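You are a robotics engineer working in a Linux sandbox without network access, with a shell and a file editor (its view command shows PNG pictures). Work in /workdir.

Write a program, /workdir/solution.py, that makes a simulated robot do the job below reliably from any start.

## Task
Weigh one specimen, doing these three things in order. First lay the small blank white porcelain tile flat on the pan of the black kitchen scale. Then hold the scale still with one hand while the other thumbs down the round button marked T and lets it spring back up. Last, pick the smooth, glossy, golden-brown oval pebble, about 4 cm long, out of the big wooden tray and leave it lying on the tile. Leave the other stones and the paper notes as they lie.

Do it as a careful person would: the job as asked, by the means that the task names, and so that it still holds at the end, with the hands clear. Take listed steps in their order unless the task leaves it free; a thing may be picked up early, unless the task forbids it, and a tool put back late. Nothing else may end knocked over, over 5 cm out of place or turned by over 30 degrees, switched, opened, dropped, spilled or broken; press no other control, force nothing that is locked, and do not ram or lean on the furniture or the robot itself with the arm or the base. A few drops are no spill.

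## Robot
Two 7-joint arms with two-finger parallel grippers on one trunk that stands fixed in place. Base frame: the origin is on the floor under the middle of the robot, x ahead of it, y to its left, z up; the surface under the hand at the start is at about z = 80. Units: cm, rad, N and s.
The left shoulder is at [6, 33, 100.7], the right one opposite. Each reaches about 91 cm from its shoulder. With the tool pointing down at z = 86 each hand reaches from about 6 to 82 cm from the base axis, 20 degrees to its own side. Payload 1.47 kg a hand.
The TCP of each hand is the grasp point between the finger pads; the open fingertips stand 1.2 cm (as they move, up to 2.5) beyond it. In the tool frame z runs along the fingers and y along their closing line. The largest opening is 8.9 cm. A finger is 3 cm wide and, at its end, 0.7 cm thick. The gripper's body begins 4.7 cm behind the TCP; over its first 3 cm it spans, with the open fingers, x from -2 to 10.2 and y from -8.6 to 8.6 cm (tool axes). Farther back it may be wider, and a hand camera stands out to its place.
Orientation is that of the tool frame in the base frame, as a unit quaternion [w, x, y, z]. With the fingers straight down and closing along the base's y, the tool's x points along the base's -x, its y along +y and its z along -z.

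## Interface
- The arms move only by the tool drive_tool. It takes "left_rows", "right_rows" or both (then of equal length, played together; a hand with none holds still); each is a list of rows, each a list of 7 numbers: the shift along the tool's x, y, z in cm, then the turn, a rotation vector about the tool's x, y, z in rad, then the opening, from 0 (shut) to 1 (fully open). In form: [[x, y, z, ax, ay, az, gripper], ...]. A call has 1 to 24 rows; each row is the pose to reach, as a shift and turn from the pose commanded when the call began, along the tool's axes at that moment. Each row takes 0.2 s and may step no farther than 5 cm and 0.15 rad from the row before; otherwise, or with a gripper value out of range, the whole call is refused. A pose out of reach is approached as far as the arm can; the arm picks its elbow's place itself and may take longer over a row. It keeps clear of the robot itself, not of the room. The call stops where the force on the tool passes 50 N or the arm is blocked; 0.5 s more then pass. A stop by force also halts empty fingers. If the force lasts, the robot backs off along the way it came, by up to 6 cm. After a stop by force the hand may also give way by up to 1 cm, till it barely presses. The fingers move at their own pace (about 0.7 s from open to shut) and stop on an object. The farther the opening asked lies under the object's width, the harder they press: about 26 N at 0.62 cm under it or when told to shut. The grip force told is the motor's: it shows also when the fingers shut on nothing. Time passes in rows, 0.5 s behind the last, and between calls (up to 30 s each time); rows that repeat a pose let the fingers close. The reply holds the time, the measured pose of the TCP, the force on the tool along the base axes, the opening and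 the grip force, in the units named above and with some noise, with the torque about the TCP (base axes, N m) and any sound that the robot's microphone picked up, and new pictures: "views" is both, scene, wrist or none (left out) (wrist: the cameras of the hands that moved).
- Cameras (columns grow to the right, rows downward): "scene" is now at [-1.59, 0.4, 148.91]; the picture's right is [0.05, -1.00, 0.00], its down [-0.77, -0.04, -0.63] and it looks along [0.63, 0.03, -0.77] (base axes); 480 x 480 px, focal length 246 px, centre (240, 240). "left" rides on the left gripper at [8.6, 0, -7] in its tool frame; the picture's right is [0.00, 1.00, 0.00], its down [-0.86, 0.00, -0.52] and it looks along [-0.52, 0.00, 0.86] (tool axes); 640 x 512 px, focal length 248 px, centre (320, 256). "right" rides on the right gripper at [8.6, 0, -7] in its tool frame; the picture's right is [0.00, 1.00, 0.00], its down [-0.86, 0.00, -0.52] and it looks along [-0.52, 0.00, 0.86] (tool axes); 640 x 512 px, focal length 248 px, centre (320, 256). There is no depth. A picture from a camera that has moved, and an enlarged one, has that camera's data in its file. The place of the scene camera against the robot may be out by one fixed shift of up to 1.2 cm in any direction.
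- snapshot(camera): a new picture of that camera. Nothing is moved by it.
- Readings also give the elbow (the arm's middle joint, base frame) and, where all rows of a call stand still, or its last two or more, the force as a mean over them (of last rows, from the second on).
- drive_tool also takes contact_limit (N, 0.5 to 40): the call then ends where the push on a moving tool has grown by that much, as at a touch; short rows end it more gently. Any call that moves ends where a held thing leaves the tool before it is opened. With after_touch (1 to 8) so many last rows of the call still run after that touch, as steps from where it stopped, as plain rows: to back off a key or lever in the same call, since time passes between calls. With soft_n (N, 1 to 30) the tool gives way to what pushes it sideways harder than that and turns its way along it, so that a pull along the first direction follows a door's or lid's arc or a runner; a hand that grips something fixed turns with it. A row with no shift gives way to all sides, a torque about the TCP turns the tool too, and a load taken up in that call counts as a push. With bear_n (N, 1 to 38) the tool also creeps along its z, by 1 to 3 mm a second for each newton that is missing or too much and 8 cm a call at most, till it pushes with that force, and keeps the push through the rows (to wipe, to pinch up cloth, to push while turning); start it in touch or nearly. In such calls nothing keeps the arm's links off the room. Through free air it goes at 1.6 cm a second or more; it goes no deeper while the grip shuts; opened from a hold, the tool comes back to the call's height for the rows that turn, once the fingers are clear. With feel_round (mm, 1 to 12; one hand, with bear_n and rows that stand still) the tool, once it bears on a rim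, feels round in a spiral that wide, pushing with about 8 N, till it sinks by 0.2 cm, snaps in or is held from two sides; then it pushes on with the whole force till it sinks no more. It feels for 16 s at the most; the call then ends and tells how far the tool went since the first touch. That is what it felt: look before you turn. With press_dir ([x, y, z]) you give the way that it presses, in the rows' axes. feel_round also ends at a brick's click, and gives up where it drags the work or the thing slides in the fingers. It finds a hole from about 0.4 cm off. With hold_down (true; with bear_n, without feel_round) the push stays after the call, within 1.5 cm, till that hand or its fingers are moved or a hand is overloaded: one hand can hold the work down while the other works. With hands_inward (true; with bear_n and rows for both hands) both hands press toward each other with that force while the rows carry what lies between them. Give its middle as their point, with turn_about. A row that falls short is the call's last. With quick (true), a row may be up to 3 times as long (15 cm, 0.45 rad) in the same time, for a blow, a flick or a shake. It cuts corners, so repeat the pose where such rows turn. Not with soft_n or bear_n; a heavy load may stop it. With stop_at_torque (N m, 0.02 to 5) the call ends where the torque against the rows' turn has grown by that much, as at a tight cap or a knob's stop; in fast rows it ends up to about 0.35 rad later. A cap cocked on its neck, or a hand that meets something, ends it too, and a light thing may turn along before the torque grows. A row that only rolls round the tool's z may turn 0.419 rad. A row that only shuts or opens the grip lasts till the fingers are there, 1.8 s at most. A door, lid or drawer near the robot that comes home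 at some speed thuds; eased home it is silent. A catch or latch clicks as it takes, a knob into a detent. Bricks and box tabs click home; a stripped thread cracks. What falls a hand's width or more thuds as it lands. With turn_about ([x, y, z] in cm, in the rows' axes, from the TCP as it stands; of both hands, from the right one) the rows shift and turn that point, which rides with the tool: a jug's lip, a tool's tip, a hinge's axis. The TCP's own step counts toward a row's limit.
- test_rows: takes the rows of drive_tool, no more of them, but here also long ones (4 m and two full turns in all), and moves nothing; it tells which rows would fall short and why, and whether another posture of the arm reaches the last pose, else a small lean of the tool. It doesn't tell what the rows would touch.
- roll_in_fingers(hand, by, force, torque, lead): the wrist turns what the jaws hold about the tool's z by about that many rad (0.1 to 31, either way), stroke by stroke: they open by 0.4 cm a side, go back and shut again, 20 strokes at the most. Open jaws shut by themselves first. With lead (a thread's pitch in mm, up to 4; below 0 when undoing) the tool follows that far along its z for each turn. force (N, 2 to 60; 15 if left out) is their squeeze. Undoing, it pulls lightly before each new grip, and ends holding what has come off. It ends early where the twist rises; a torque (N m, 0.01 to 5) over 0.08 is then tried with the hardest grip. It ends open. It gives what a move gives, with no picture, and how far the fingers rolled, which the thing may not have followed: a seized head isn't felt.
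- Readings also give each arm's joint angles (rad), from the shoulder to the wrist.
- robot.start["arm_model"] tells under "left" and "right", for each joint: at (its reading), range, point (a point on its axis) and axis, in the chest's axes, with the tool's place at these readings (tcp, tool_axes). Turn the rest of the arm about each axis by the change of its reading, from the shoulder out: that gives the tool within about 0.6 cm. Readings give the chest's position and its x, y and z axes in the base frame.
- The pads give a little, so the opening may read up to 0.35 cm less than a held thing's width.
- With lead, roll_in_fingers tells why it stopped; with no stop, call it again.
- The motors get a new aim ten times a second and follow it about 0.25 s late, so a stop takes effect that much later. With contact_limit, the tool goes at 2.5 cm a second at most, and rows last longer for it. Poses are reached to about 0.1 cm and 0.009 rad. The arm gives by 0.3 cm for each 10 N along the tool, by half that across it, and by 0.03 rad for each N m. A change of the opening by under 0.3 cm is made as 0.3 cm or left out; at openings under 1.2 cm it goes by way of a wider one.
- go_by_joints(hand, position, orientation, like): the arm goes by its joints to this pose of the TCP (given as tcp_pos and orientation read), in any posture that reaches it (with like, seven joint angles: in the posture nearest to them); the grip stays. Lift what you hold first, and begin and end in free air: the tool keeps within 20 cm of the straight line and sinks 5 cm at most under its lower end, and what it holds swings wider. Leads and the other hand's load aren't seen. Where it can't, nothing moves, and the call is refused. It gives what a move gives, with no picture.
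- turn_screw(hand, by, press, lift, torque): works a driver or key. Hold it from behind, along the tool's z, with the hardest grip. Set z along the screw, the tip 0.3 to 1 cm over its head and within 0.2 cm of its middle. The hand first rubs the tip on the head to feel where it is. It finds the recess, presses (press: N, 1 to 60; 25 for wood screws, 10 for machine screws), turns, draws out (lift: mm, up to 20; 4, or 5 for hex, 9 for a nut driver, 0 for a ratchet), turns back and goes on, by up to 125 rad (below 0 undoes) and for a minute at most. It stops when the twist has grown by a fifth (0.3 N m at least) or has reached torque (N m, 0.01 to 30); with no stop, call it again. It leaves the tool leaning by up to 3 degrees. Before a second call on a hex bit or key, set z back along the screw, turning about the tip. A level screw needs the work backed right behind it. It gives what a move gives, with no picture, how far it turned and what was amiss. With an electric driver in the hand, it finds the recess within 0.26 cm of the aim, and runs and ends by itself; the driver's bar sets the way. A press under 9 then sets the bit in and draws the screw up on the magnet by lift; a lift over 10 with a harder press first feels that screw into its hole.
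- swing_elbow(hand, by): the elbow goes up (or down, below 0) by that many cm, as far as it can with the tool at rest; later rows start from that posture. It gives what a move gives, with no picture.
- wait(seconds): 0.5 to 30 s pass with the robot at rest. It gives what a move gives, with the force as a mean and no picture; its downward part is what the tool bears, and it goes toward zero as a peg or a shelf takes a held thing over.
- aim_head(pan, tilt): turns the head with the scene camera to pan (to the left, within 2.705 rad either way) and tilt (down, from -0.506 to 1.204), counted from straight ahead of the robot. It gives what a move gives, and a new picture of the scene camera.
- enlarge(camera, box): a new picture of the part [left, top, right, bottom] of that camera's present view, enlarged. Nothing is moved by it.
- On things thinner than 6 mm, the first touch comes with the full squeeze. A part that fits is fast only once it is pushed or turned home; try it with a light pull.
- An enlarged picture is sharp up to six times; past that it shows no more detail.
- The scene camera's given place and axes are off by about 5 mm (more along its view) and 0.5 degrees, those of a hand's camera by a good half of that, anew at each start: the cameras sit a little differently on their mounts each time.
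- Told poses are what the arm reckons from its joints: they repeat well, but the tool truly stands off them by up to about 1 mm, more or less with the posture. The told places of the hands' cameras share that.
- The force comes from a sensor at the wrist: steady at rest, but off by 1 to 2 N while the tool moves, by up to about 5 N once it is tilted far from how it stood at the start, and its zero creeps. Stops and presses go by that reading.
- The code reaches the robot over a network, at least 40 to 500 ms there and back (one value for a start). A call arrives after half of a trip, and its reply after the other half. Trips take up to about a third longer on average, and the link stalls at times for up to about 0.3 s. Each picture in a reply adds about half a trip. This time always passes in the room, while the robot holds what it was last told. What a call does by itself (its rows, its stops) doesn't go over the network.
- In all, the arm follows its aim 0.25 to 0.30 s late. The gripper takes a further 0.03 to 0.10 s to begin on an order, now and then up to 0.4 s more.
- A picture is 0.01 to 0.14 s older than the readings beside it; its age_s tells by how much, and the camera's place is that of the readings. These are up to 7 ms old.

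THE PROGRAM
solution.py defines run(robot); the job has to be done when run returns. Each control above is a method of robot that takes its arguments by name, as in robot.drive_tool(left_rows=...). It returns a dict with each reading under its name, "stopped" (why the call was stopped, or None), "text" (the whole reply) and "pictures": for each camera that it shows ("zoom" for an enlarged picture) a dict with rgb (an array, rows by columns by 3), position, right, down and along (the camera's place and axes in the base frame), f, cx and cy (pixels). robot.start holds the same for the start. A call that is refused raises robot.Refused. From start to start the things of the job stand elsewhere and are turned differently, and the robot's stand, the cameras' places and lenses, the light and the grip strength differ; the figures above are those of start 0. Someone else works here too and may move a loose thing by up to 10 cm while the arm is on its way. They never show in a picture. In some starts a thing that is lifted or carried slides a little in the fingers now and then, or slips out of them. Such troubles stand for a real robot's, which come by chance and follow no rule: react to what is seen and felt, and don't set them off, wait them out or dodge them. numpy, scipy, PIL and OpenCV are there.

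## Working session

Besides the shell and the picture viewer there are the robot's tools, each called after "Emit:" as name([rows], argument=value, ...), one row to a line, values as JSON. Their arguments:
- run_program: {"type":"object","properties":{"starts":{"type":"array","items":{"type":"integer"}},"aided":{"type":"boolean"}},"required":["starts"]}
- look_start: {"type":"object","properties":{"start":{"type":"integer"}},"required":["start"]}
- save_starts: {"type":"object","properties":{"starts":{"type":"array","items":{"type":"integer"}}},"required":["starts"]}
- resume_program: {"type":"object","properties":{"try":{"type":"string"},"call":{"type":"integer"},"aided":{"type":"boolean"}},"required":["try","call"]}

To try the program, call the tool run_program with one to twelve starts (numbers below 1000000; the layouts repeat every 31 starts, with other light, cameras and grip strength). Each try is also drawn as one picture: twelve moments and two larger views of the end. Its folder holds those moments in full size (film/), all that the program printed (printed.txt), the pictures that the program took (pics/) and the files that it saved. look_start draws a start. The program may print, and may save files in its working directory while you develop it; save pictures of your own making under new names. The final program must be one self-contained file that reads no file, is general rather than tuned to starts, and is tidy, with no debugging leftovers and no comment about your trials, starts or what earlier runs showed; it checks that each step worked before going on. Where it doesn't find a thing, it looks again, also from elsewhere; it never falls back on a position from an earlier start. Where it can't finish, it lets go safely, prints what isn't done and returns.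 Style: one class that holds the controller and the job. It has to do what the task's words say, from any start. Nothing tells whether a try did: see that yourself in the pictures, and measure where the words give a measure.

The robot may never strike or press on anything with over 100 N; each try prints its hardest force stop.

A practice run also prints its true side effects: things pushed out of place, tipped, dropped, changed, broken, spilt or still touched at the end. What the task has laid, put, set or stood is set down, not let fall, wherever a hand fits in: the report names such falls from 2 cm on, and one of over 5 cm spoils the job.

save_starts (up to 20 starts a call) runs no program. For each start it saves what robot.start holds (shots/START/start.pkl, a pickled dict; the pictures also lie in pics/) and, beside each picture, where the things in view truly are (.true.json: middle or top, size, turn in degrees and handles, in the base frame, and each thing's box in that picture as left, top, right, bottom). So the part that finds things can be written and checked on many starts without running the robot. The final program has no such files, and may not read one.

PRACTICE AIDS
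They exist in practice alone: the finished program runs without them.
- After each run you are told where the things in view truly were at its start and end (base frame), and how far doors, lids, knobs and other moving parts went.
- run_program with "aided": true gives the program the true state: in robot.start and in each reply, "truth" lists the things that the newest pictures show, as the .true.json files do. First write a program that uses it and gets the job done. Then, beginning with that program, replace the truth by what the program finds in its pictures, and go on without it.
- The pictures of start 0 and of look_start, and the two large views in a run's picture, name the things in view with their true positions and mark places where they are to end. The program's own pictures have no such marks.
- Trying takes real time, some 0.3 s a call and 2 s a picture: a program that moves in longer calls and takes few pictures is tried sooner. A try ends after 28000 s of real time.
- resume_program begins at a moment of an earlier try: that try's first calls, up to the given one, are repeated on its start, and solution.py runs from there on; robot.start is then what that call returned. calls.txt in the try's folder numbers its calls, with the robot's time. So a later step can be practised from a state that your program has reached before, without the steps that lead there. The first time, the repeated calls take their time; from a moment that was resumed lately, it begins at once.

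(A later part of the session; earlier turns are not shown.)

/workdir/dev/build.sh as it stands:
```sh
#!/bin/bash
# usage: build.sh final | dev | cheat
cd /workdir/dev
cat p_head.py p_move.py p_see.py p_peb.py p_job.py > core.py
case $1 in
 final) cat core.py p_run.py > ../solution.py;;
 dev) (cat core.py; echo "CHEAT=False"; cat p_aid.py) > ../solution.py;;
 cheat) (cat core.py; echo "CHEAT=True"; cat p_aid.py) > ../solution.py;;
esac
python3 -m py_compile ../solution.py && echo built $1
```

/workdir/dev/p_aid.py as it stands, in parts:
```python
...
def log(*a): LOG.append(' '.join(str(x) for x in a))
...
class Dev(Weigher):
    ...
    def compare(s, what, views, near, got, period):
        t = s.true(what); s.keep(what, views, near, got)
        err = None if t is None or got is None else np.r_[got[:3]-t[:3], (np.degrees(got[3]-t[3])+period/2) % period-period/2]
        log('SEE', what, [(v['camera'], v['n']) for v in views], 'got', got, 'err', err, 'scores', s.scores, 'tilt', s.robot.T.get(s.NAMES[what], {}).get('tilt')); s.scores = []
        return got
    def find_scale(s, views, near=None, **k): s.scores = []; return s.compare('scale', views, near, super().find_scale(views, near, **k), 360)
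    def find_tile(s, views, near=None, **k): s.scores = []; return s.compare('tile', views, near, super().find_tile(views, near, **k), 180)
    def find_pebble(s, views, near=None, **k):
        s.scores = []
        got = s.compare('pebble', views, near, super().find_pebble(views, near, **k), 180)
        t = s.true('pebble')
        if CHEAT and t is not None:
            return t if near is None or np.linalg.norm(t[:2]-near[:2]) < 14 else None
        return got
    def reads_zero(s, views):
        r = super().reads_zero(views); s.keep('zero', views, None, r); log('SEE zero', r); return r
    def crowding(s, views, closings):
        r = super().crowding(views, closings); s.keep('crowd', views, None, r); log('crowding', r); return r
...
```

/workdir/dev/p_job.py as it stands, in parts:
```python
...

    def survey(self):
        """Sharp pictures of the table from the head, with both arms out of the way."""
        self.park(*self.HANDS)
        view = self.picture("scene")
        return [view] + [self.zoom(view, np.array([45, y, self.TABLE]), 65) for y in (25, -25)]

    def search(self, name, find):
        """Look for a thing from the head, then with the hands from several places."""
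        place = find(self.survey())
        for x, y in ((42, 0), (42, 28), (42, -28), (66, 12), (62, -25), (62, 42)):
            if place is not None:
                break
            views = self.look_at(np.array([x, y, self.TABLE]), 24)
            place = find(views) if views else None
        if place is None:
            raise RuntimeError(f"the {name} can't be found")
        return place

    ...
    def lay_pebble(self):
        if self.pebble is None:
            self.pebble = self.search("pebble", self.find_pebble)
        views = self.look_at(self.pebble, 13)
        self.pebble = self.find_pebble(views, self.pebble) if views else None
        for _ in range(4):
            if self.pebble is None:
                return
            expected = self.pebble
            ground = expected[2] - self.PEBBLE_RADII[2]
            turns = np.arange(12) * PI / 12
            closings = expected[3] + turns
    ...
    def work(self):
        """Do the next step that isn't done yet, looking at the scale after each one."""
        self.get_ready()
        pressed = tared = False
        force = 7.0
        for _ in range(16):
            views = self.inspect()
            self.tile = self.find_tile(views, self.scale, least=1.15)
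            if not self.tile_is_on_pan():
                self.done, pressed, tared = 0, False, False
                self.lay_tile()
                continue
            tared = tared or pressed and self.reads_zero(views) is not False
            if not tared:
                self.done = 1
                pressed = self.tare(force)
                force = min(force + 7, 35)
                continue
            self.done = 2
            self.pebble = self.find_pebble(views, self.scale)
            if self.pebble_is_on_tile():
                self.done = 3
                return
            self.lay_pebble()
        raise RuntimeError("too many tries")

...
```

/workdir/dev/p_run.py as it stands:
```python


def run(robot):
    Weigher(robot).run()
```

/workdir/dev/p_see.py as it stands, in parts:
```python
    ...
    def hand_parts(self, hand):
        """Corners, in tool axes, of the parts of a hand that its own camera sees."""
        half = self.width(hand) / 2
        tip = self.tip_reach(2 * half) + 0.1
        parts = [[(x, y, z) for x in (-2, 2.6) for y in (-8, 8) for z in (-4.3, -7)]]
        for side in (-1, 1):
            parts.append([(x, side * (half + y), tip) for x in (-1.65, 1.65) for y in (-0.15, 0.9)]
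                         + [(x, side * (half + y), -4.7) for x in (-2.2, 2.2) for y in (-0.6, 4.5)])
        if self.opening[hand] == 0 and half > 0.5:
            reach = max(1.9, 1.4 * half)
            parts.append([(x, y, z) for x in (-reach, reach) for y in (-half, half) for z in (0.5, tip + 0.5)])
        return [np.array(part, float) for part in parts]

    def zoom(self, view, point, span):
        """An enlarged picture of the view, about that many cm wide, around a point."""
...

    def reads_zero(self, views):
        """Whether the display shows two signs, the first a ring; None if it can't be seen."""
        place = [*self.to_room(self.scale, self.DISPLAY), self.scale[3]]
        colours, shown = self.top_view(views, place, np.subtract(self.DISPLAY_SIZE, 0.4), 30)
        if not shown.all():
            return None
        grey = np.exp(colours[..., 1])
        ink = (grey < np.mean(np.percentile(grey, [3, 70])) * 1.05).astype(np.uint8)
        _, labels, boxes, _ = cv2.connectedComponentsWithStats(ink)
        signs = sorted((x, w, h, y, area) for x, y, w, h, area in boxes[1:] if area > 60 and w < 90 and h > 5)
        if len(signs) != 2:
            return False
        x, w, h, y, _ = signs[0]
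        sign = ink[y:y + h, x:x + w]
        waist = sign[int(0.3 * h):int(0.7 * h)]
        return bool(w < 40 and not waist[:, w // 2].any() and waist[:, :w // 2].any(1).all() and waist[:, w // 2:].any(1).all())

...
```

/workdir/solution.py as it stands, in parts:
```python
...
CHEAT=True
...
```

View /workdir/dev/m.png

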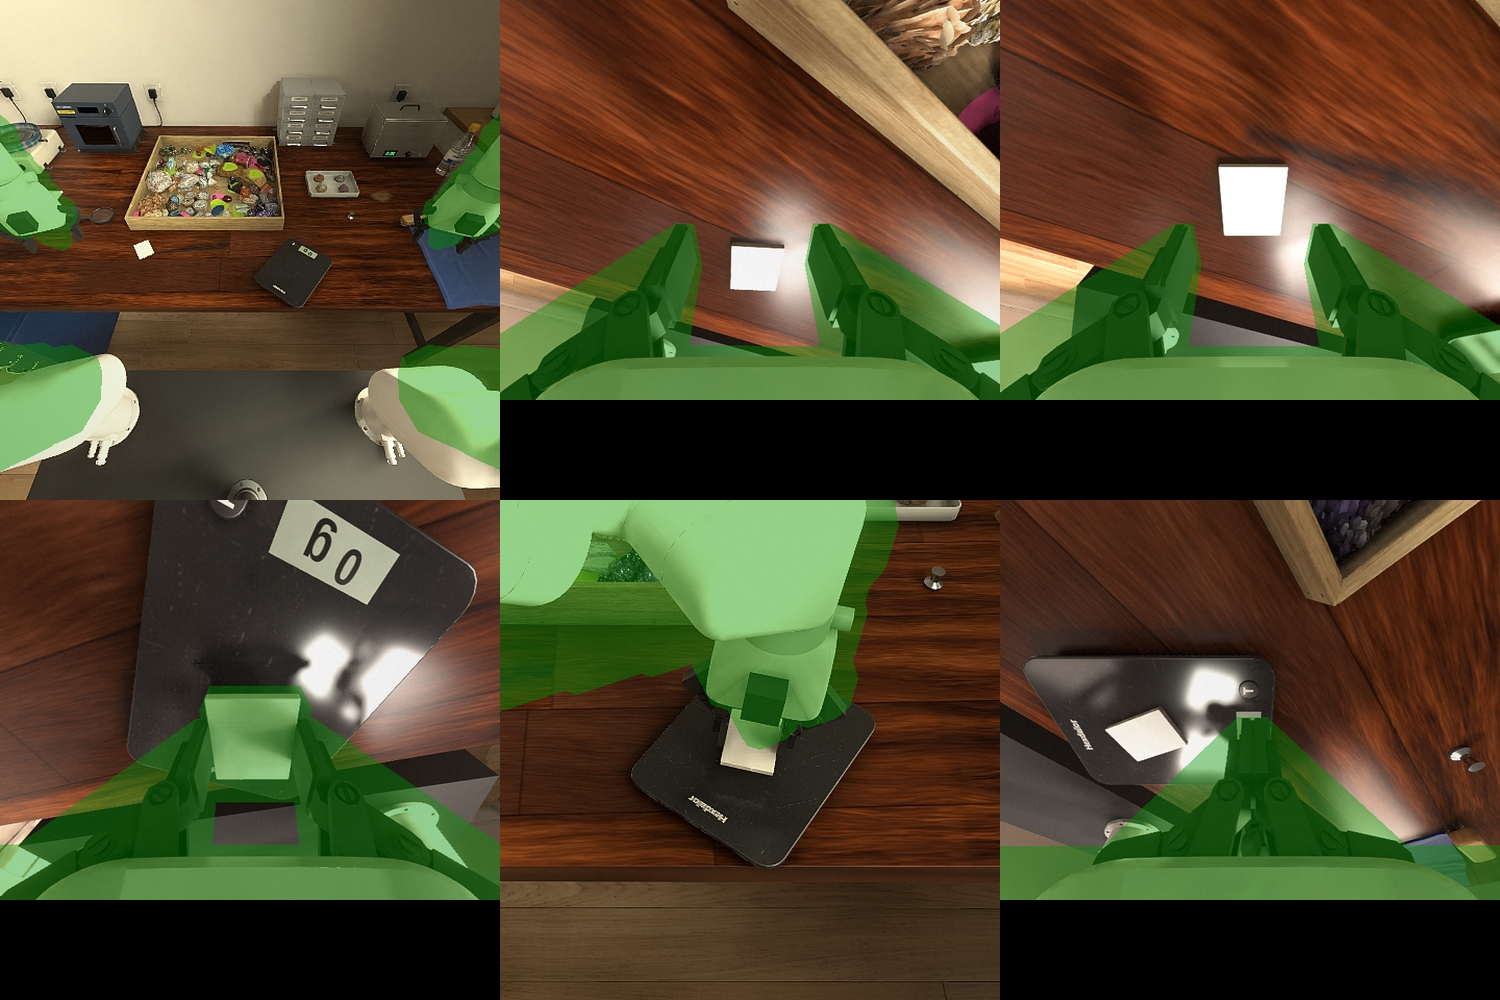

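```bash
cd /workdir; python3 - <<'E'
s=open('dev/p_see.py').read()
s=s.replace("""            parts.append([(x, side * (half + y), tip) for x in (-1.65, 1.65) for y in (-0.15, 0.9)]
                         + [(x, side * (half + y), -4.7) for x in (-2.2, 2.2) for y in (-0.6, 4.5)])
""","""            finger_tip, knuckle, root = (
                [(x, side * (half + y), z) for x in (-depth, depth) for y in (inner, outer)]
                for depth, inner, outer, z in ((1.65, -0.15, 0.9, tip), (1.8, -0.15, 1.6, tip - 3.7), (2.2, -0.6, 4.8, -4.7)))
            parts += [finger_tip + knuckle, knuckle + root]
""")
open('dev/p_see.py','w').write(s)
s=open('dev/p_aid.py').read()
s=s.replace("""        return got
    def find_scale""","""        if CHEAT and t is not None:
            if near is not None and np.abs(t[:2]-near[:2]).max() > 14: return None
            if err is None or np.abs(err[:3]).max() > (0.7 if views[0]['camera'] != 'scene' else 2.5) or abs(err[3]) > 10:
                log('CHEAT', what); return t
        return got
    def find_scale""")
a=s.index("    def find_pebble"); b=s.index("    def reads_zero")
s=s[:a]+"    def find_pebble(s, views, near=None, **k): s.scores = []; return s.compare('pebble', views, near, super().find_pebble(views, near, **k), 180)\n"+s[b:]
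open('dev/p_aid.py','w').write(s)
s=open('dev/p_job.py').read()
s=s.replace("for _ in range(16):","for _ in range(12):")
s=s.replace("""        if self.pebble is None:
            self.pebble = self.search("pebble", self.find_pebble)
""","""        if self.pebble is None:
            self.pebble = self.search("pebble", self.find_pebble, self.tray)
""")
s=s.replace("""    def survey(self):""","""    def survey(self, *places):""").replace("""        return [view] + [self.zoom(view, np.array([45, y, self.TABLE]), 65) for y in (25, -25)]""","""        halves = [np.array([45, y, self.TABLE]) for y in (25, -25)]
        return [view] + [self.zoom(view, place, 65) for place in [*halves, *places]]""")
s=s.replace("def search(self, name, find):","def search(self, name, find, *places):").replace("place = find(self.survey())","place = find(self.survey(*places))")
open('dev/p_job.py','w').write(s)
E
dev/build.sh cheat
```

```text
built cheat
```

Emit:
run_program(starts=[1,5,7], aided=true)

```text
start 1: the program ran to its end; ended at 175 s after 103 calls; force stops 0; side effects: none; picture: runs/007_start1/film.png
truly, at the start (base frame, cm): porcelain streak plate middle [48.4, 33.3, 80.3], turned 173.0 degrees; kitchen scale pan top [39.9, -21.4, 81.8], turned 96.0 degrees; kitchen scale middle [41.7, -21.2, 80.9], turned 96.0 degrees; kitchen scale tare button middle [49.7, -14.8, 81.9], slid to -0.0 (shut 0.0, open 0.2); tumbled carnelian middle [72.3, 3.1, 82.0], turned -90.0 degrees; big amethyst cluster middle [61.2, -12.3, 82.9], turned -90.0 degrees; pale amethyst middle [65.9, -14.1, 82.9], turned -90.0 degrees; long dark amethyst middle [65.5, -9.1, 82.4], turned -90.0 degrees; steel pin magnet middle [64.0, -44.0, 81.3], turned -90.0 degrees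; green bismuth note middle [62.4, -3.0, 80.8], its own corners [[60.1, -0.7, 80.9], [59.6, -4.9, 80.8], [64.8, -5.7, 80.8], [64.6, -0.3, 80.8]], 100% lying open; dark blue dyed geode half middle [61.1, 19.9, 81.7], turned -90.0 degrees; grey and purple jasper middle [71.9, -12.9, 82.2], turned -90.0 degrees; red agate geode middle [61.5, 10.5, 81.9], turned -90.0 degrees; alabaster slab middle [65.9, -3.0, 81.4], turned -90.0 degrees; narrow geode half middle [62.6, 13.2, 81.7], turned -90.0 degrees; round desert rose middle [60.5, 31.0, 82.7], turned -90.0 degrees
truly, at the end (base frame, cm): porcelain streak plate middle [39.9, -21.9, 82.1], turned 120.0 degrees; kitchen scale pan top [39.9, -21.4, 81.8], turned 96.0 degrees; kitchen scale middle [41.7, -21.2, 80.9], turned 96.0 degrees; kitchen scale tare button middle [49.7, -14.8, 81.9], slid to -0.0 (shut 0.0, open 0.2); tumbled carnelian middle [40.0, -21.9, 83.5], turned -136.0 degrees; round desert rose middle [60.5, 31.0, 82.7], turned -90.0 degrees; steel pin magnet middle [64.0, -44.0, 81.3], turned -90.0 degrees; magnifying glass middle [63.0, 55.0, 80.9], turned -82.0 degrees; gypsum fan middle [63.3, 29.4, 82.3], turned -90.0 degrees; nail brush middle [61.0, -66.0, 81.7], turned -80.0 degrees; small gypsum fan middle [64.2, 26.5, 82.0], turned -90.0 degrees; big desert rose middle [67.9, 31.4, 83.4], turned -90.0 degrees; teal dyed geode half middle [63.7, 22.2, 81.7], turned -90.0 degrees; trigger spray bottle middle [58.0, 78.0, 91.2], turned -90.0 degrees; spray bottle trigger middle [58.0, 81.1, 98.0], turned to -0.0 degrees (shut 0.0, open 20.0); brown chalcedony nodule middle [67.8, 24.3, 82.2], turned -90.0 degrees
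truly, parts that move: kitchen scale tare button slides from 0 (shut) to 2 (open) mm: -0 at the start, -0 to 1 on the way, -0 at the end; spray bottle trigger turns from 0 (shut) to 20 (open) degrees: -0 at the start, -0 to -0 on the way, -0 at the end
Done: the pebble lies on the tile, on the tared scale.

start 5: the program ran to its end; ended at 143 s after 76 calls; force stops 0; side effects: none; picture: runs/007_start5/film.png
truly, at the start (base frame, cm): porcelain streak plate middle [46.5, 25.7, 80.3], turned -169.0 degrees; kitchen scale pan top [47.1, -31.5, 81.8], turned -89.0 degrees; kitchen scale middle [45.3, -31.5, 80.9], turned -89.0 degrees; kitchen scale tare button middle [36.8, -37.1, 81.9], slid to -0.0 (shut 0.0, open 0.2); tumbled carnelian middle [77.3, 3.1, 82.0], turned -90.0 degrees; red agate geode middle [66.5, 10.5, 81.9], turned -90.0 degrees; peach stilbite on basalt middle [66.8, 3.2, 82.0], turned -90.0 degrees; narrow geode half middle [67.6, 13.2, 81.7], turned -90.0 degrees; green stilbite note middle [66.2, 3.4, 80.8], its own corners [[64.0, 6.4, 80.8], [63.9, 0.6, 80.8], [69.1, 1.6, 80.8], [68.8, 5.5, 80.8]], 100% lying open; dark blue dyed geode half middle [66.1, 19.9, 81.7], turned -90.0 degrees; pink geodes note middle [67.5, 20.3, 80.8], its own corners [[64.6, 22.6, 80.8], [65.4, 17.7, 80.8], [69.7, 17.7, 80.8], [70.5, 22.6, 80.8]], 100% lying open; small grey geode half middle [70.4, 16.9, 81.6], turned -90.0 degrees; wide pink geode half middle [72.2, 13.1, 82.2], turned -90.0 degrees; green bismuth note middle [67.4, -3.0, 80.8], its own corners [[65.1, -0.7, 80.9], [64.6, -4.9, 80.8], [69.8, -5.7, 80.8], [69.6, -0.3, 80.8]], 100% lying open; teal dyed geode half middle [68.7, 22.2, 81.7], turned -90.0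 degrees; bismuth crystal middle [67.2, -4.4, 81.6], turned -90.0 degrees
truly, at the end (base frame, cm): porcelain streak plate middle [47.2, -31.6, 82.1], turned 135.0 degrees; kitchen scale pan top [47.1, -31.5, 81.8], turned -89.0 degrees; kitchen scale middle [45.3, -31.5, 80.9], turned -89.0 degrees; kitchen scale tare button middle [36.8, -37.1, 81.9], slid to -0.0 (shut 0.0, open 0.2); tumbled carnelian middle [47.2, -31.6, 83.5], turned -136.0 degrees; magnifying glass middle [68.0, 55.0, 80.9], turned -82.0 degrees; gypsum fan middle [68.3, 29.4, 82.3], turned -90.0 degrees; nail brush middle [66.0, -66.0, 81.7], turned -80.0 degrees; microfibre cloth middle [48.0, -80.1, 80.3], its own corners [[31.5, -63.2, 80.3], [31.3, -95.5, 80.4], [63.6, -96.3, 80.3], [63.8, -64.0, 80.5]], 100% lying open; big desert rose middle [72.9, 31.4, 83.4], turned -90.0 degrees; teal dyed geode half middle [68.7, 22.2, 81.7], turned -90.0 degrees
truly, parts that move: kitchen scale tare button slides from 0 (shut) to 2 (open) mm: -0 at the start, -0 to 1.2 on the way, -0 at the end; spray bottle trigger turns from 0 (shut) to 20 (open) degrees: -0 at the start, -0 to -0 on the way, -0 at the end
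Done: the pebble lies on the tile, on the tared scale.

start 7: the program ran to its end; ended at 174 s after 93 calls; force stops 0; side effects: none; picture: runs/007_start7/film.png
truly, at the start (base frame, cm): porcelain streak plate middle [30.1, 27.1, 80.3], turned 9.0 degrees; kitchen scale pan top [34.0, -6.8, 81.8], turned 165.0 degrees; kitchen scale middle [34.5, -5.1, 80.9], turned 165.0 degrees; kitchen scale tare button middle [31.3, 4.6, 81.9], slid to -0.0 (shut 0.0, open 0.2); tumbled carnelian middle [67.3, 13.1, 82.0], turned -90.0 degrees; dark blue dyed geode half middle [56.1, 29.9, 81.7], turned -90.0 degrees; round desert rose middle [55.5, 41.0, 82.7], turned -90.0 degrees; teal dyed geode half middle [58.7, 32.2, 81.7], turned -90.0 degrees; gypsum fan middle [58.4, 39.4, 82.3], turned -90.0 degrees; pink geodes note middle [57.5, 30.3, 80.8], its own corners [[54.6, 32.6, 80.8], [55.4, 27.7, 80.8], [59.7, 27.7, 80.8], [60.5, 32.6, 80.8]], 100% lying open; small gypsum fan middle [59.3, 36.5, 82.0], turned -90.0 degrees; narrow geode half middle [57.6, 23.2, 81.7], turned -90.0 degrees; red agate geode middle [56.5, 20.5, 81.9], turned -90.0 degrees; small grey geode half middle [60.4, 26.9, 81.6], turned -90.0 degrees; curled pink heart note middle [56.5, 45.6, 81.6], its own corners [[54.4, 46.1, 83.6], [54.4, 43.7, 80.8], [59.0, 44.4, 80.8], [59.0, 46.2, 82.8]], 62% lying open; brown chalcedony nodule middle [62.8, 34.3, 82.2], turned -90.0 degrees
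truly, at the end (base frame, cm): porcelain streak plate middle [33.8, -6.3, 82.1], turned -16.0 degrees; kitchen scale pan top [34.0, -6.8, 81.8], turned 165.0 degrees; kitchen scale middle [34.5, -5.1, 80.9], turned 165.0 degrees; kitchen scale tare button middle [31.3, 4.6, 81.9], slid to -0.0 (shut 0.0, open 0.2); tumbled carnelian middle [33.8, -6.3, 83.5], turned -135.0 degrees; round desert rose middle [55.5, 41.0, 82.7], turned -90.0 degrees; curled pink heart note middle [56.5, 45.6, 81.6], its own corners [[54.4, 46.1, 83.6], [54.4, 43.7, 80.8], [59.0, 44.4, 80.8], [59.0, 46.2, 82.8]], 62% lying open; gypsum fan middle [58.4, 39.4, 82.3], turned -90.0 degrees; nail brush middle [56.0, -56.0, 81.7], turned -80.0 degrees; small gypsum fan middle [59.3, 36.5, 82.0], turned -90.0 degrees; teal dyed geode half middle [58.7, 32.2, 81.7], turned -90.0 degrees; steel pin magnet middle [59.0, -34.0, 81.3], turned -90.0 degrees; big desert rose middle [62.9, 41.4, 83.4], turned -90.0 degrees; pink geodes note middle [57.5, 30.3, 80.8], its own corners [[54.6, 32.6, 80.8], [55.4, 27.7, 80.8], [59.7, 27.7, 80.8], [60.5, 32.6, 80.8]], 100% lying open; microfibre cloth middle [38.0, -70.1, 80.3], its own corners [[21.5, -53.1, 80.3], [21.3, -85.5, 80.4], [53.6, -86.3, 80.3], [53.8, -54.0, 80.5]], 100% lying open; brown chalcedony nodule middle [62.8, 34.3, 82.2], turned -90.0 degrees
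truly, parts that move: kitchen scale tare button slides from 0 (shut) to 2 (open) mm: -0 at the start, -0 to 1.6 on the way, -0 at the end
Done: the pebble lies on the tile, on the tared scale.
```

```bash
cd /workdir && wc -l dev/p_*.py && cat dev/build.sh && cat dev/p_head.py dev/p_move.py
```

```text
   68 dev/p_aid.py
  158 dev/p_head.py
  374 dev/p_job.py
  127 dev/p_move.py
   46 dev/p_peb.py
    4 dev/p_run.py
  242 dev/p_see.py
 1019 total
#!/bin/bash
# usage: build.sh final | dev | cheat
cd /workdir/dev
cat p_head.py p_move.py p_see.py p_peb.py p_job.py > core.py
case $1 in
 final) cat core.py p_run.py > ../solution.py;;
 dev) (cat core.py; echo "CHEAT=False"; cat p_aid.py) > ../solution.py;;
 cheat) (cat core.py; echo "CHEAT=True"; cat p_aid.py) > ../solution.py;;
esac
python3 -m py_compile ../solution.py && echo built $1
"""Weigh a pebble: tile on the scale's pan, tare with two hands, pebble on the tile.

Lengths are in cm and angles in rad. A tool pose is [x, y, z, heading, pitch, roll]:
heading is the direction of the hand's camera side, and a positive pitch raises that side.
A thing's place is [x, y, z, yaw], with z at its middle (for the scale and the tray: its top).
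"""
import cv2
import numpy as np
from scipy.optimize import minimize
from scipy.spatial.transform import Rotation

PI = np.pi


class Weigher:
    HANDS = ("left", "right")

    # The robot.
    MAX_OPENING = 8.9
    FINGER_HALF_WIDTH = 1.5
    FINGER_THICKNESS = 0.7
    TIP_REACH = ((0.0, 2.7, 3.6, 5.0, 6.2, 7.1, 8.9), (2.45, 2.54, 2.46, 2.28, 2.08, 1.86, 1.23))
    PARK = {"left": (38.0, 45.0, 103.0), "right": (38.0, -45.0, 103.0)}

    # The things. Points on the scale are given in its own axes, the display at -y.
    TABLE = 80.0
    WORK_AREA = ((15.0, 110.0), (-65.0, 65.0))
    SCALE_SIZE = (17.0, 22.0)
    SCALE_TOP = TABLE + 1.8
    PAN, PAN_SIZE = (0.0, 1.8), (14.6, 14.0)
    DISPLAY, DISPLAY_SIZE = (0.0, -8.6), (6.1, 2.55)
    BUTTON, BUTTON_TOP = (5.6, -8.6), SCALE_TOP + 0.3
    HOLD_SPOT = (-6.0, -9.0)
    TILE_SIZE = (6.5, 5.0, 0.6)
    PEBBLE_RADII = (1.9, 1.5, 1.15)
    TRAY_SIZE = (55.0, 55.0)
    TRAY_FLOOR, TRAY_RIM = TABLE + 0.8, TABLE + 6.3

    def __init__(self, robot):
        self.robot = robot
        self.now = robot.start
        self.arms = {hand: {key: np.array(value, float) for key, value in model.items()}
                     for hand, model in robot.start["arm_model"].items()}
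        self.opening = {hand: self.MAX_OPENING for hand in self.HANDS}
        self.mount_error = {hand: np.zeros(3) for hand in self.HANDS}
        self.scale = self.tray = self.tile = self.pebble = None

    # ------------------------------------------------------------------ geometry

    @staticmethod
    def wrap(angle):
        return (angle + PI) % (2 * PI) - PI

    @staticmethod
    def axes_of(poses):
        """Tool axes (as columns) of one pose or of many."""
        poses = np.asarray(poses, float)
        angles = poses[..., 3:6] * [1, -1, 1] + [0, 0, PI]
        return Rotation.from_euler("ZYX", angles).as_matrix()

    @staticmethod
    def to_room(place, points):
        """Points in a thing's own x and y, in the base frame at that thing's height."""
        points = np.asarray(points, float)
        c, s = np.cos(place[3]), np.sin(place[3])
        x, y = points[..., 0], points[..., 1]
        return np.stack([place[0] + c * x - s * y, place[1] + s * x + c * y, place[2] + 0 * x], -1)

    @staticmethod
    def to_own(place, points):
        points = np.asarray(points, float)
        c, s = np.cos(place[3]), np.sin(place[3])
        x, y = points[..., 0] - place[0], points[..., 1] - place[1]
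        return np.stack([c * x + s * y, c * y - s * x], -1)

    def outside(self, place, size, points):
        """How far points lie outside a rectangle (below 0: inside)."""
        return (np.abs(self.to_own(place, points)) - np.array(size[:2]) / 2).max(-1)

    def tip_reach(self, opening):
        return float(np.interp(opening, *self.TIP_REACH))

    def backed_off(self, poses, distance):
        """The poses drawn back along the fingers."""
        poses = np.array(poses, float)
        poses[..., :3] -= distance * self.axes_of(poses)[..., 2]
        return poses

    @staticmethod
    def at_height(poses, z):
        poses = np.array(poses, float)
        poses[..., 2] = z
        return poses

    # ------------------------------------------------------------------ arm model

    def bearing(self, hand, poses):
        shoulder = self.arms[hand]["point"][0]
        return np.arctan2(poses[..., 1] - shoulder[1], poses[..., 0] - shoulder[0])

    def twist(self, hand, poses):
        """The hand's heading against its arm; the last joint ends near half a turn of it."""
        return self.wrap(poses[..., 3] - self.bearing(hand, poses))

    def links(self, hand, joints):
        """For rows of joint angles: the joints' points and axes, the TCP and the tool's axes."""
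        arm, count = self.arms[hand], len(joints)
        turn = np.tile(np.eye(3), (count, 1, 1))
        shift = np.tile(np.array(self.now["chest position"], float), (count, 1))
        points, axes = [], []
        for point, axis, angle in zip(arm["point"], arm["axis"], (joints - arm["at"]).T):
            points.append(turn @ point + shift)
            axes.append(turn @ axis)
            turn = turn @ Rotation.from_rotvec(np.outer(angle, axis)).as_matrix()
            shift = points[-1] - turn @ point
        return np.stack(points, 1), np.stack(axes, 1), turn @ arm["tcp"] + shift, turn @ arm["tool_axes"].T

    def solve(self, hand, poses):
        """Elbow-up joint angles for the poses, and which of them are reached with room to spare."""
        arm, poses = self.arms[hand], np.atleast_2d(poses)
        wanted = self.axes_of(poses)
        joints = np.tile([0.0, 0.3, 0.0, 1.8, 0.0, 1.0, 0.0], (len(poses), 1))
        joints[:, 0] = self.bearing(hand, poses) * np.sign(arm["axis"][0, 2])
        joints[:, 6] = self.twist(hand, poses) * np.sign(arm["axis"][6, 2])
        low, high = arm["range"][:, 0] + 0.35, arm["range"][:, 1] - 0.35
        low[3], high[3] = 0.85, 2.9
        freedom = np.array([1, 1, 0.3, 1, 1, 1, 1])
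        for _ in range(16):
            points, axes, tcp, tool = self.links(hand, joints)
            error = np.hstack([(poses[:, :3] - tcp) / 30,
                               Rotation.from_matrix(wanted @ tool.transpose(0, 2, 1)).as_rotvec()])
            slopes = np.concatenate([np.cross(axes, tcp[:, None] - points) / 30, axes], 2) * freedom[:, None]
            gram = slopes.transpose(0, 2, 1) @ slopes + 1e-3 * np.eye(6)
            change = (slopes @ np.linalg.solve(gram, error[..., None]))[..., 0] * freedom
            joints = np.clip(joints + np.clip(change, -0.4, 0.4), low, high)
        return joints, np.abs(error).max(1) < 0.004

    def arm_balls(self, hand, joints):
        """Balls that cover the arm and the hand: centres for each row of joint angles, and radii."""
        points, _, tcp, tool = self.links(hand, joints)
        centres, radii = [], []
        for a, b, count, radius in ((1, 3, 5, 7.0), (3, 5, 7, 6.5), (5, 6, 3, 5.5)):
            for share in np.linspace(0, 1, count):
                centres.append(points[:, a] + share * (points[:, b] - points[:, a]))
                radii.append(radius)
        for x, y, z, radius in ((0, 0, -24, 5.5), (0, 0, -19, 5.0), (0, 0, -13, 4.5), (0, 3, -7.5, 3.7),
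                                (0, -3, -7.5, 3.7), (0, 0, -2, 3.0), (0, 0, 1, 1.8), (8.6, 0, -7, 2.7),
                                (5.5, 0, -11, 2.0)):
            centres.append(tcp + tool @ np.array([x, y, z], float))
            radii.append(radius)
        return np.stack(centres, 1), np.array(radii)

    def headroom(self, poses):
        """Height of the hand's body and camera over the scale's level or over the tray's rim."""
        corners = [(x, y, -4.7) for x, width in ((-2.2, 7.0), (2.2, 7.0), (10.2, 1.7)) for y in (-width, 0, width)]
        points = poses[:, None, :3] + np.array(corners) @ self.axes_of(poses).transpose(0, 2, 1)
        ground = np.where(self.outside(self.tray, self.TRAY_SIZE, points) < 2.5, self.TRAY_RIM, self.SCALE_TOP + 1)
        return (points[..., 2] - ground).min(1)

    # ------------------------------------------------------------------ moving

    def pose(self, hand):
        w, x, y, z = self.now[f"{hand}_orientation"]
        heading, pitch, roll = Rotation.from_quat([x, y, z, w]).as_euler("ZYX")
        return np.array([*self.now[f"{hand}_tcp_pos"], heading, -pitch, self.wrap(roll - PI)])

    def joints(self, hand):
        return np.array(self.now[f"{hand}_joint angles"], float)

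    def width(self, hand):
        return self.now[f"{hand}_gripper_width"]

    def is_at(self, hand, goal, tolerance=0.7):
        offset = self.pose(hand) - goal
        return np.linalg.norm(offset[:3]) < tolerance and np.abs(self.wrap(offset[3:])).max() < 0.1 * tolerance

    def drive(self, hand, poses, **options):
        """One call of drive_tool through the poses."""
        start = self.pose(hand)
        axes = self.axes_of(start)
        shifts = (poses[:, :3] - start[:3]) @ axes
        turns = Rotation.from_matrix(axes.T @ self.axes_of(poses)).as_rotvec()
        grip = np.full((len(poses), 1), min(1.0, self.opening[hand] / self.MAX_OPENING))
        self.now = self.robot.drive_tool(**{f"{hand}_rows": np.hstack([shifts, turns, grip]).tolist()}, **options)

    def move(self, hand, *goals, step=4.0, **options):
        """Go through the goals in straight lines, turning the way that the wrist allows."""
        corners = np.array([self.pose(hand), *goals])
        twists = self.twist(hand, corners)
        last_joint = self.joints(hand)[6] * np.sign(self.arms[hand]["axis"][6, 2])
        twists[0] = last_joint + self.wrap(twists[0] - last_joint)
        corners[:, 3] = twists + self.bearing(hand, corners)
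        legs = np.diff(corners, axis=0)
        effort = np.maximum(np.linalg.norm(legs[:, :3], axis=1) / step, np.linalg.norm(legs[:, 3:], axis=1) / 0.12)
        effort = np.concatenate([[0], np.cumsum(effort + 1e-6)])
        count = int(np.ceil(effort[-1])) + 1
        paces = np.ones(count)
        paces[[0, -1]] = 0.5
        marks = np.cumsum(paces) / paces.sum() * effort[-1]
        rows = np.stack([np.interp(marks, effort, column) for column in corners.T], 1)
        rows = np.vstack([rows, rows[-1]])
        for part in np.array_split(rows, int(np.ceil(len(rows) / 22))):
            self.drive(hand, part, **options)
            if self.now["stopped"] or not self.is_at(hand, part[-1]):
                return False
        return True

    def touch(self, hand, goal, force, step=0.2):
        """Go slowly toward the goal; tell whether something was met on the way."""
        self.move(hand, goal, step=step, contact_limit=force)
        return bool(self.now["stopped"])

    def set_opening(self, hand, opening):
        self.opening[hand] = opening
        if abs(self.width(hand) - opening) > 0.3:
            self.drive(hand, np.tile(self.pose(hand), (4, 1)))

    def travel(self, hand, goal):
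        """Bring an empty hand to a pose, by way of free air unless it is close by."""
        start = self.pose(hand)
        if self.is_at(hand, goal, 0.25):
            return True
        across = np.linalg.norm((goal - start)[:2])
        if across < 5 and np.abs(self.wrap((goal - start)[3:])).max() < 0.35:
            return self.move(hand, goal, step=3.0)
        level = self.TRAY_RIM + 8
        above = self.at_height(goal, max(goal[2], level))
        if self.move(hand, self.at_height(start, max(start[2], level)), above, goal):
            return True
        return self.move_by_joints(hand, above) and self.move(hand, goal)

    def move_by_joints(self, hand, goal):
        """Go to a pose in free air and take up the elbow-up posture there."""
        start = self.pose(hand)
        if start[2] < self.TRAY_RIM + 8:
            self.move(hand, self.at_height(start, self.TRAY_RIM + 8))
        x, y, z, w = Rotation.from_matrix(self.axes_of(goal)).as_quat()
        try:
            self.now = self.robot.go_by_joints(hand=hand, position=goal[:3].tolist(), orientation=[w, x, y, z],
                                               like=self.solve(hand, goal)[0][0].tolist())
        except self.robot.Refused:
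            return False
        return self.is_at(hand, goal)

    def park_pose(self, hand):
        pose = np.array([*self.PARK[hand], 0, 0, 0])
        pose[3] = self.bearing(hand, pose)
        return pose

    def park(self, *hands):
        for hand in hands:
            pose = self.park_pose(hand)
            if not self.is_at(hand, pose):
                self.travel(hand, pose)
                if abs(self.joints(hand)[2]) > 0.7:
                    self.move_by_joints(hand, pose)

    def other(self, hand):
        return self.HANDS[hand == "left"]

    def strain(self, hand, poses):
        """A cost of reaching each pose from where the hand is; infinite where it can't."""
        joints, reached = self.solve(hand, poses)
        twists = self.twist(hand, poses)
        cost = (2 * np.clip(1.15 - joints[:, 3], 0, None) + 2 * np.clip(joints[:, 3] - 2.6, 0, None)
                + 2 * np.clip(0.35 - joints[:, 5], 0, None) + 0.04 * twists ** 2
                + 0.15 * np.abs(twists - self.twist(hand, self.pose(hand)))
                + 0.01 * np.linalg.norm(poses[:, :3] - self.pose(hand)[:3], axis=1))
        return np.where(reached, cost, np.inf)

    def look_at(self, point, distance):
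        """Point a hand's fingers at the point from that far, and take its picture."""
        poses = np.array([[*point[:3], heading, pitch, 0] for heading in np.arange(24) * PI / 12
                          for pitch in (-0.2, 0, 0.2, 0.4, 0.6, 0.8, 1.0)])
        poses = self.backed_off(poses, distance)
        costs = np.array([self.strain(hand, poses) + 2 * np.abs(poses[:, 4] - 0.2)
                          + np.where(self.headroom(poses) > 6, 0, np.inf) for hand in self.HANDS])
        which, best = np.unravel_index(np.argmin(costs), costs.shape)
        if np.isinf(costs[which, best]):
            return []
        hand = self.HANDS[which]
        self.park(self.other(hand))
        self.opening[hand] = self.MAX_OPENING
        self.travel(hand, poses[best])
        return [self.picture(hand)]
```

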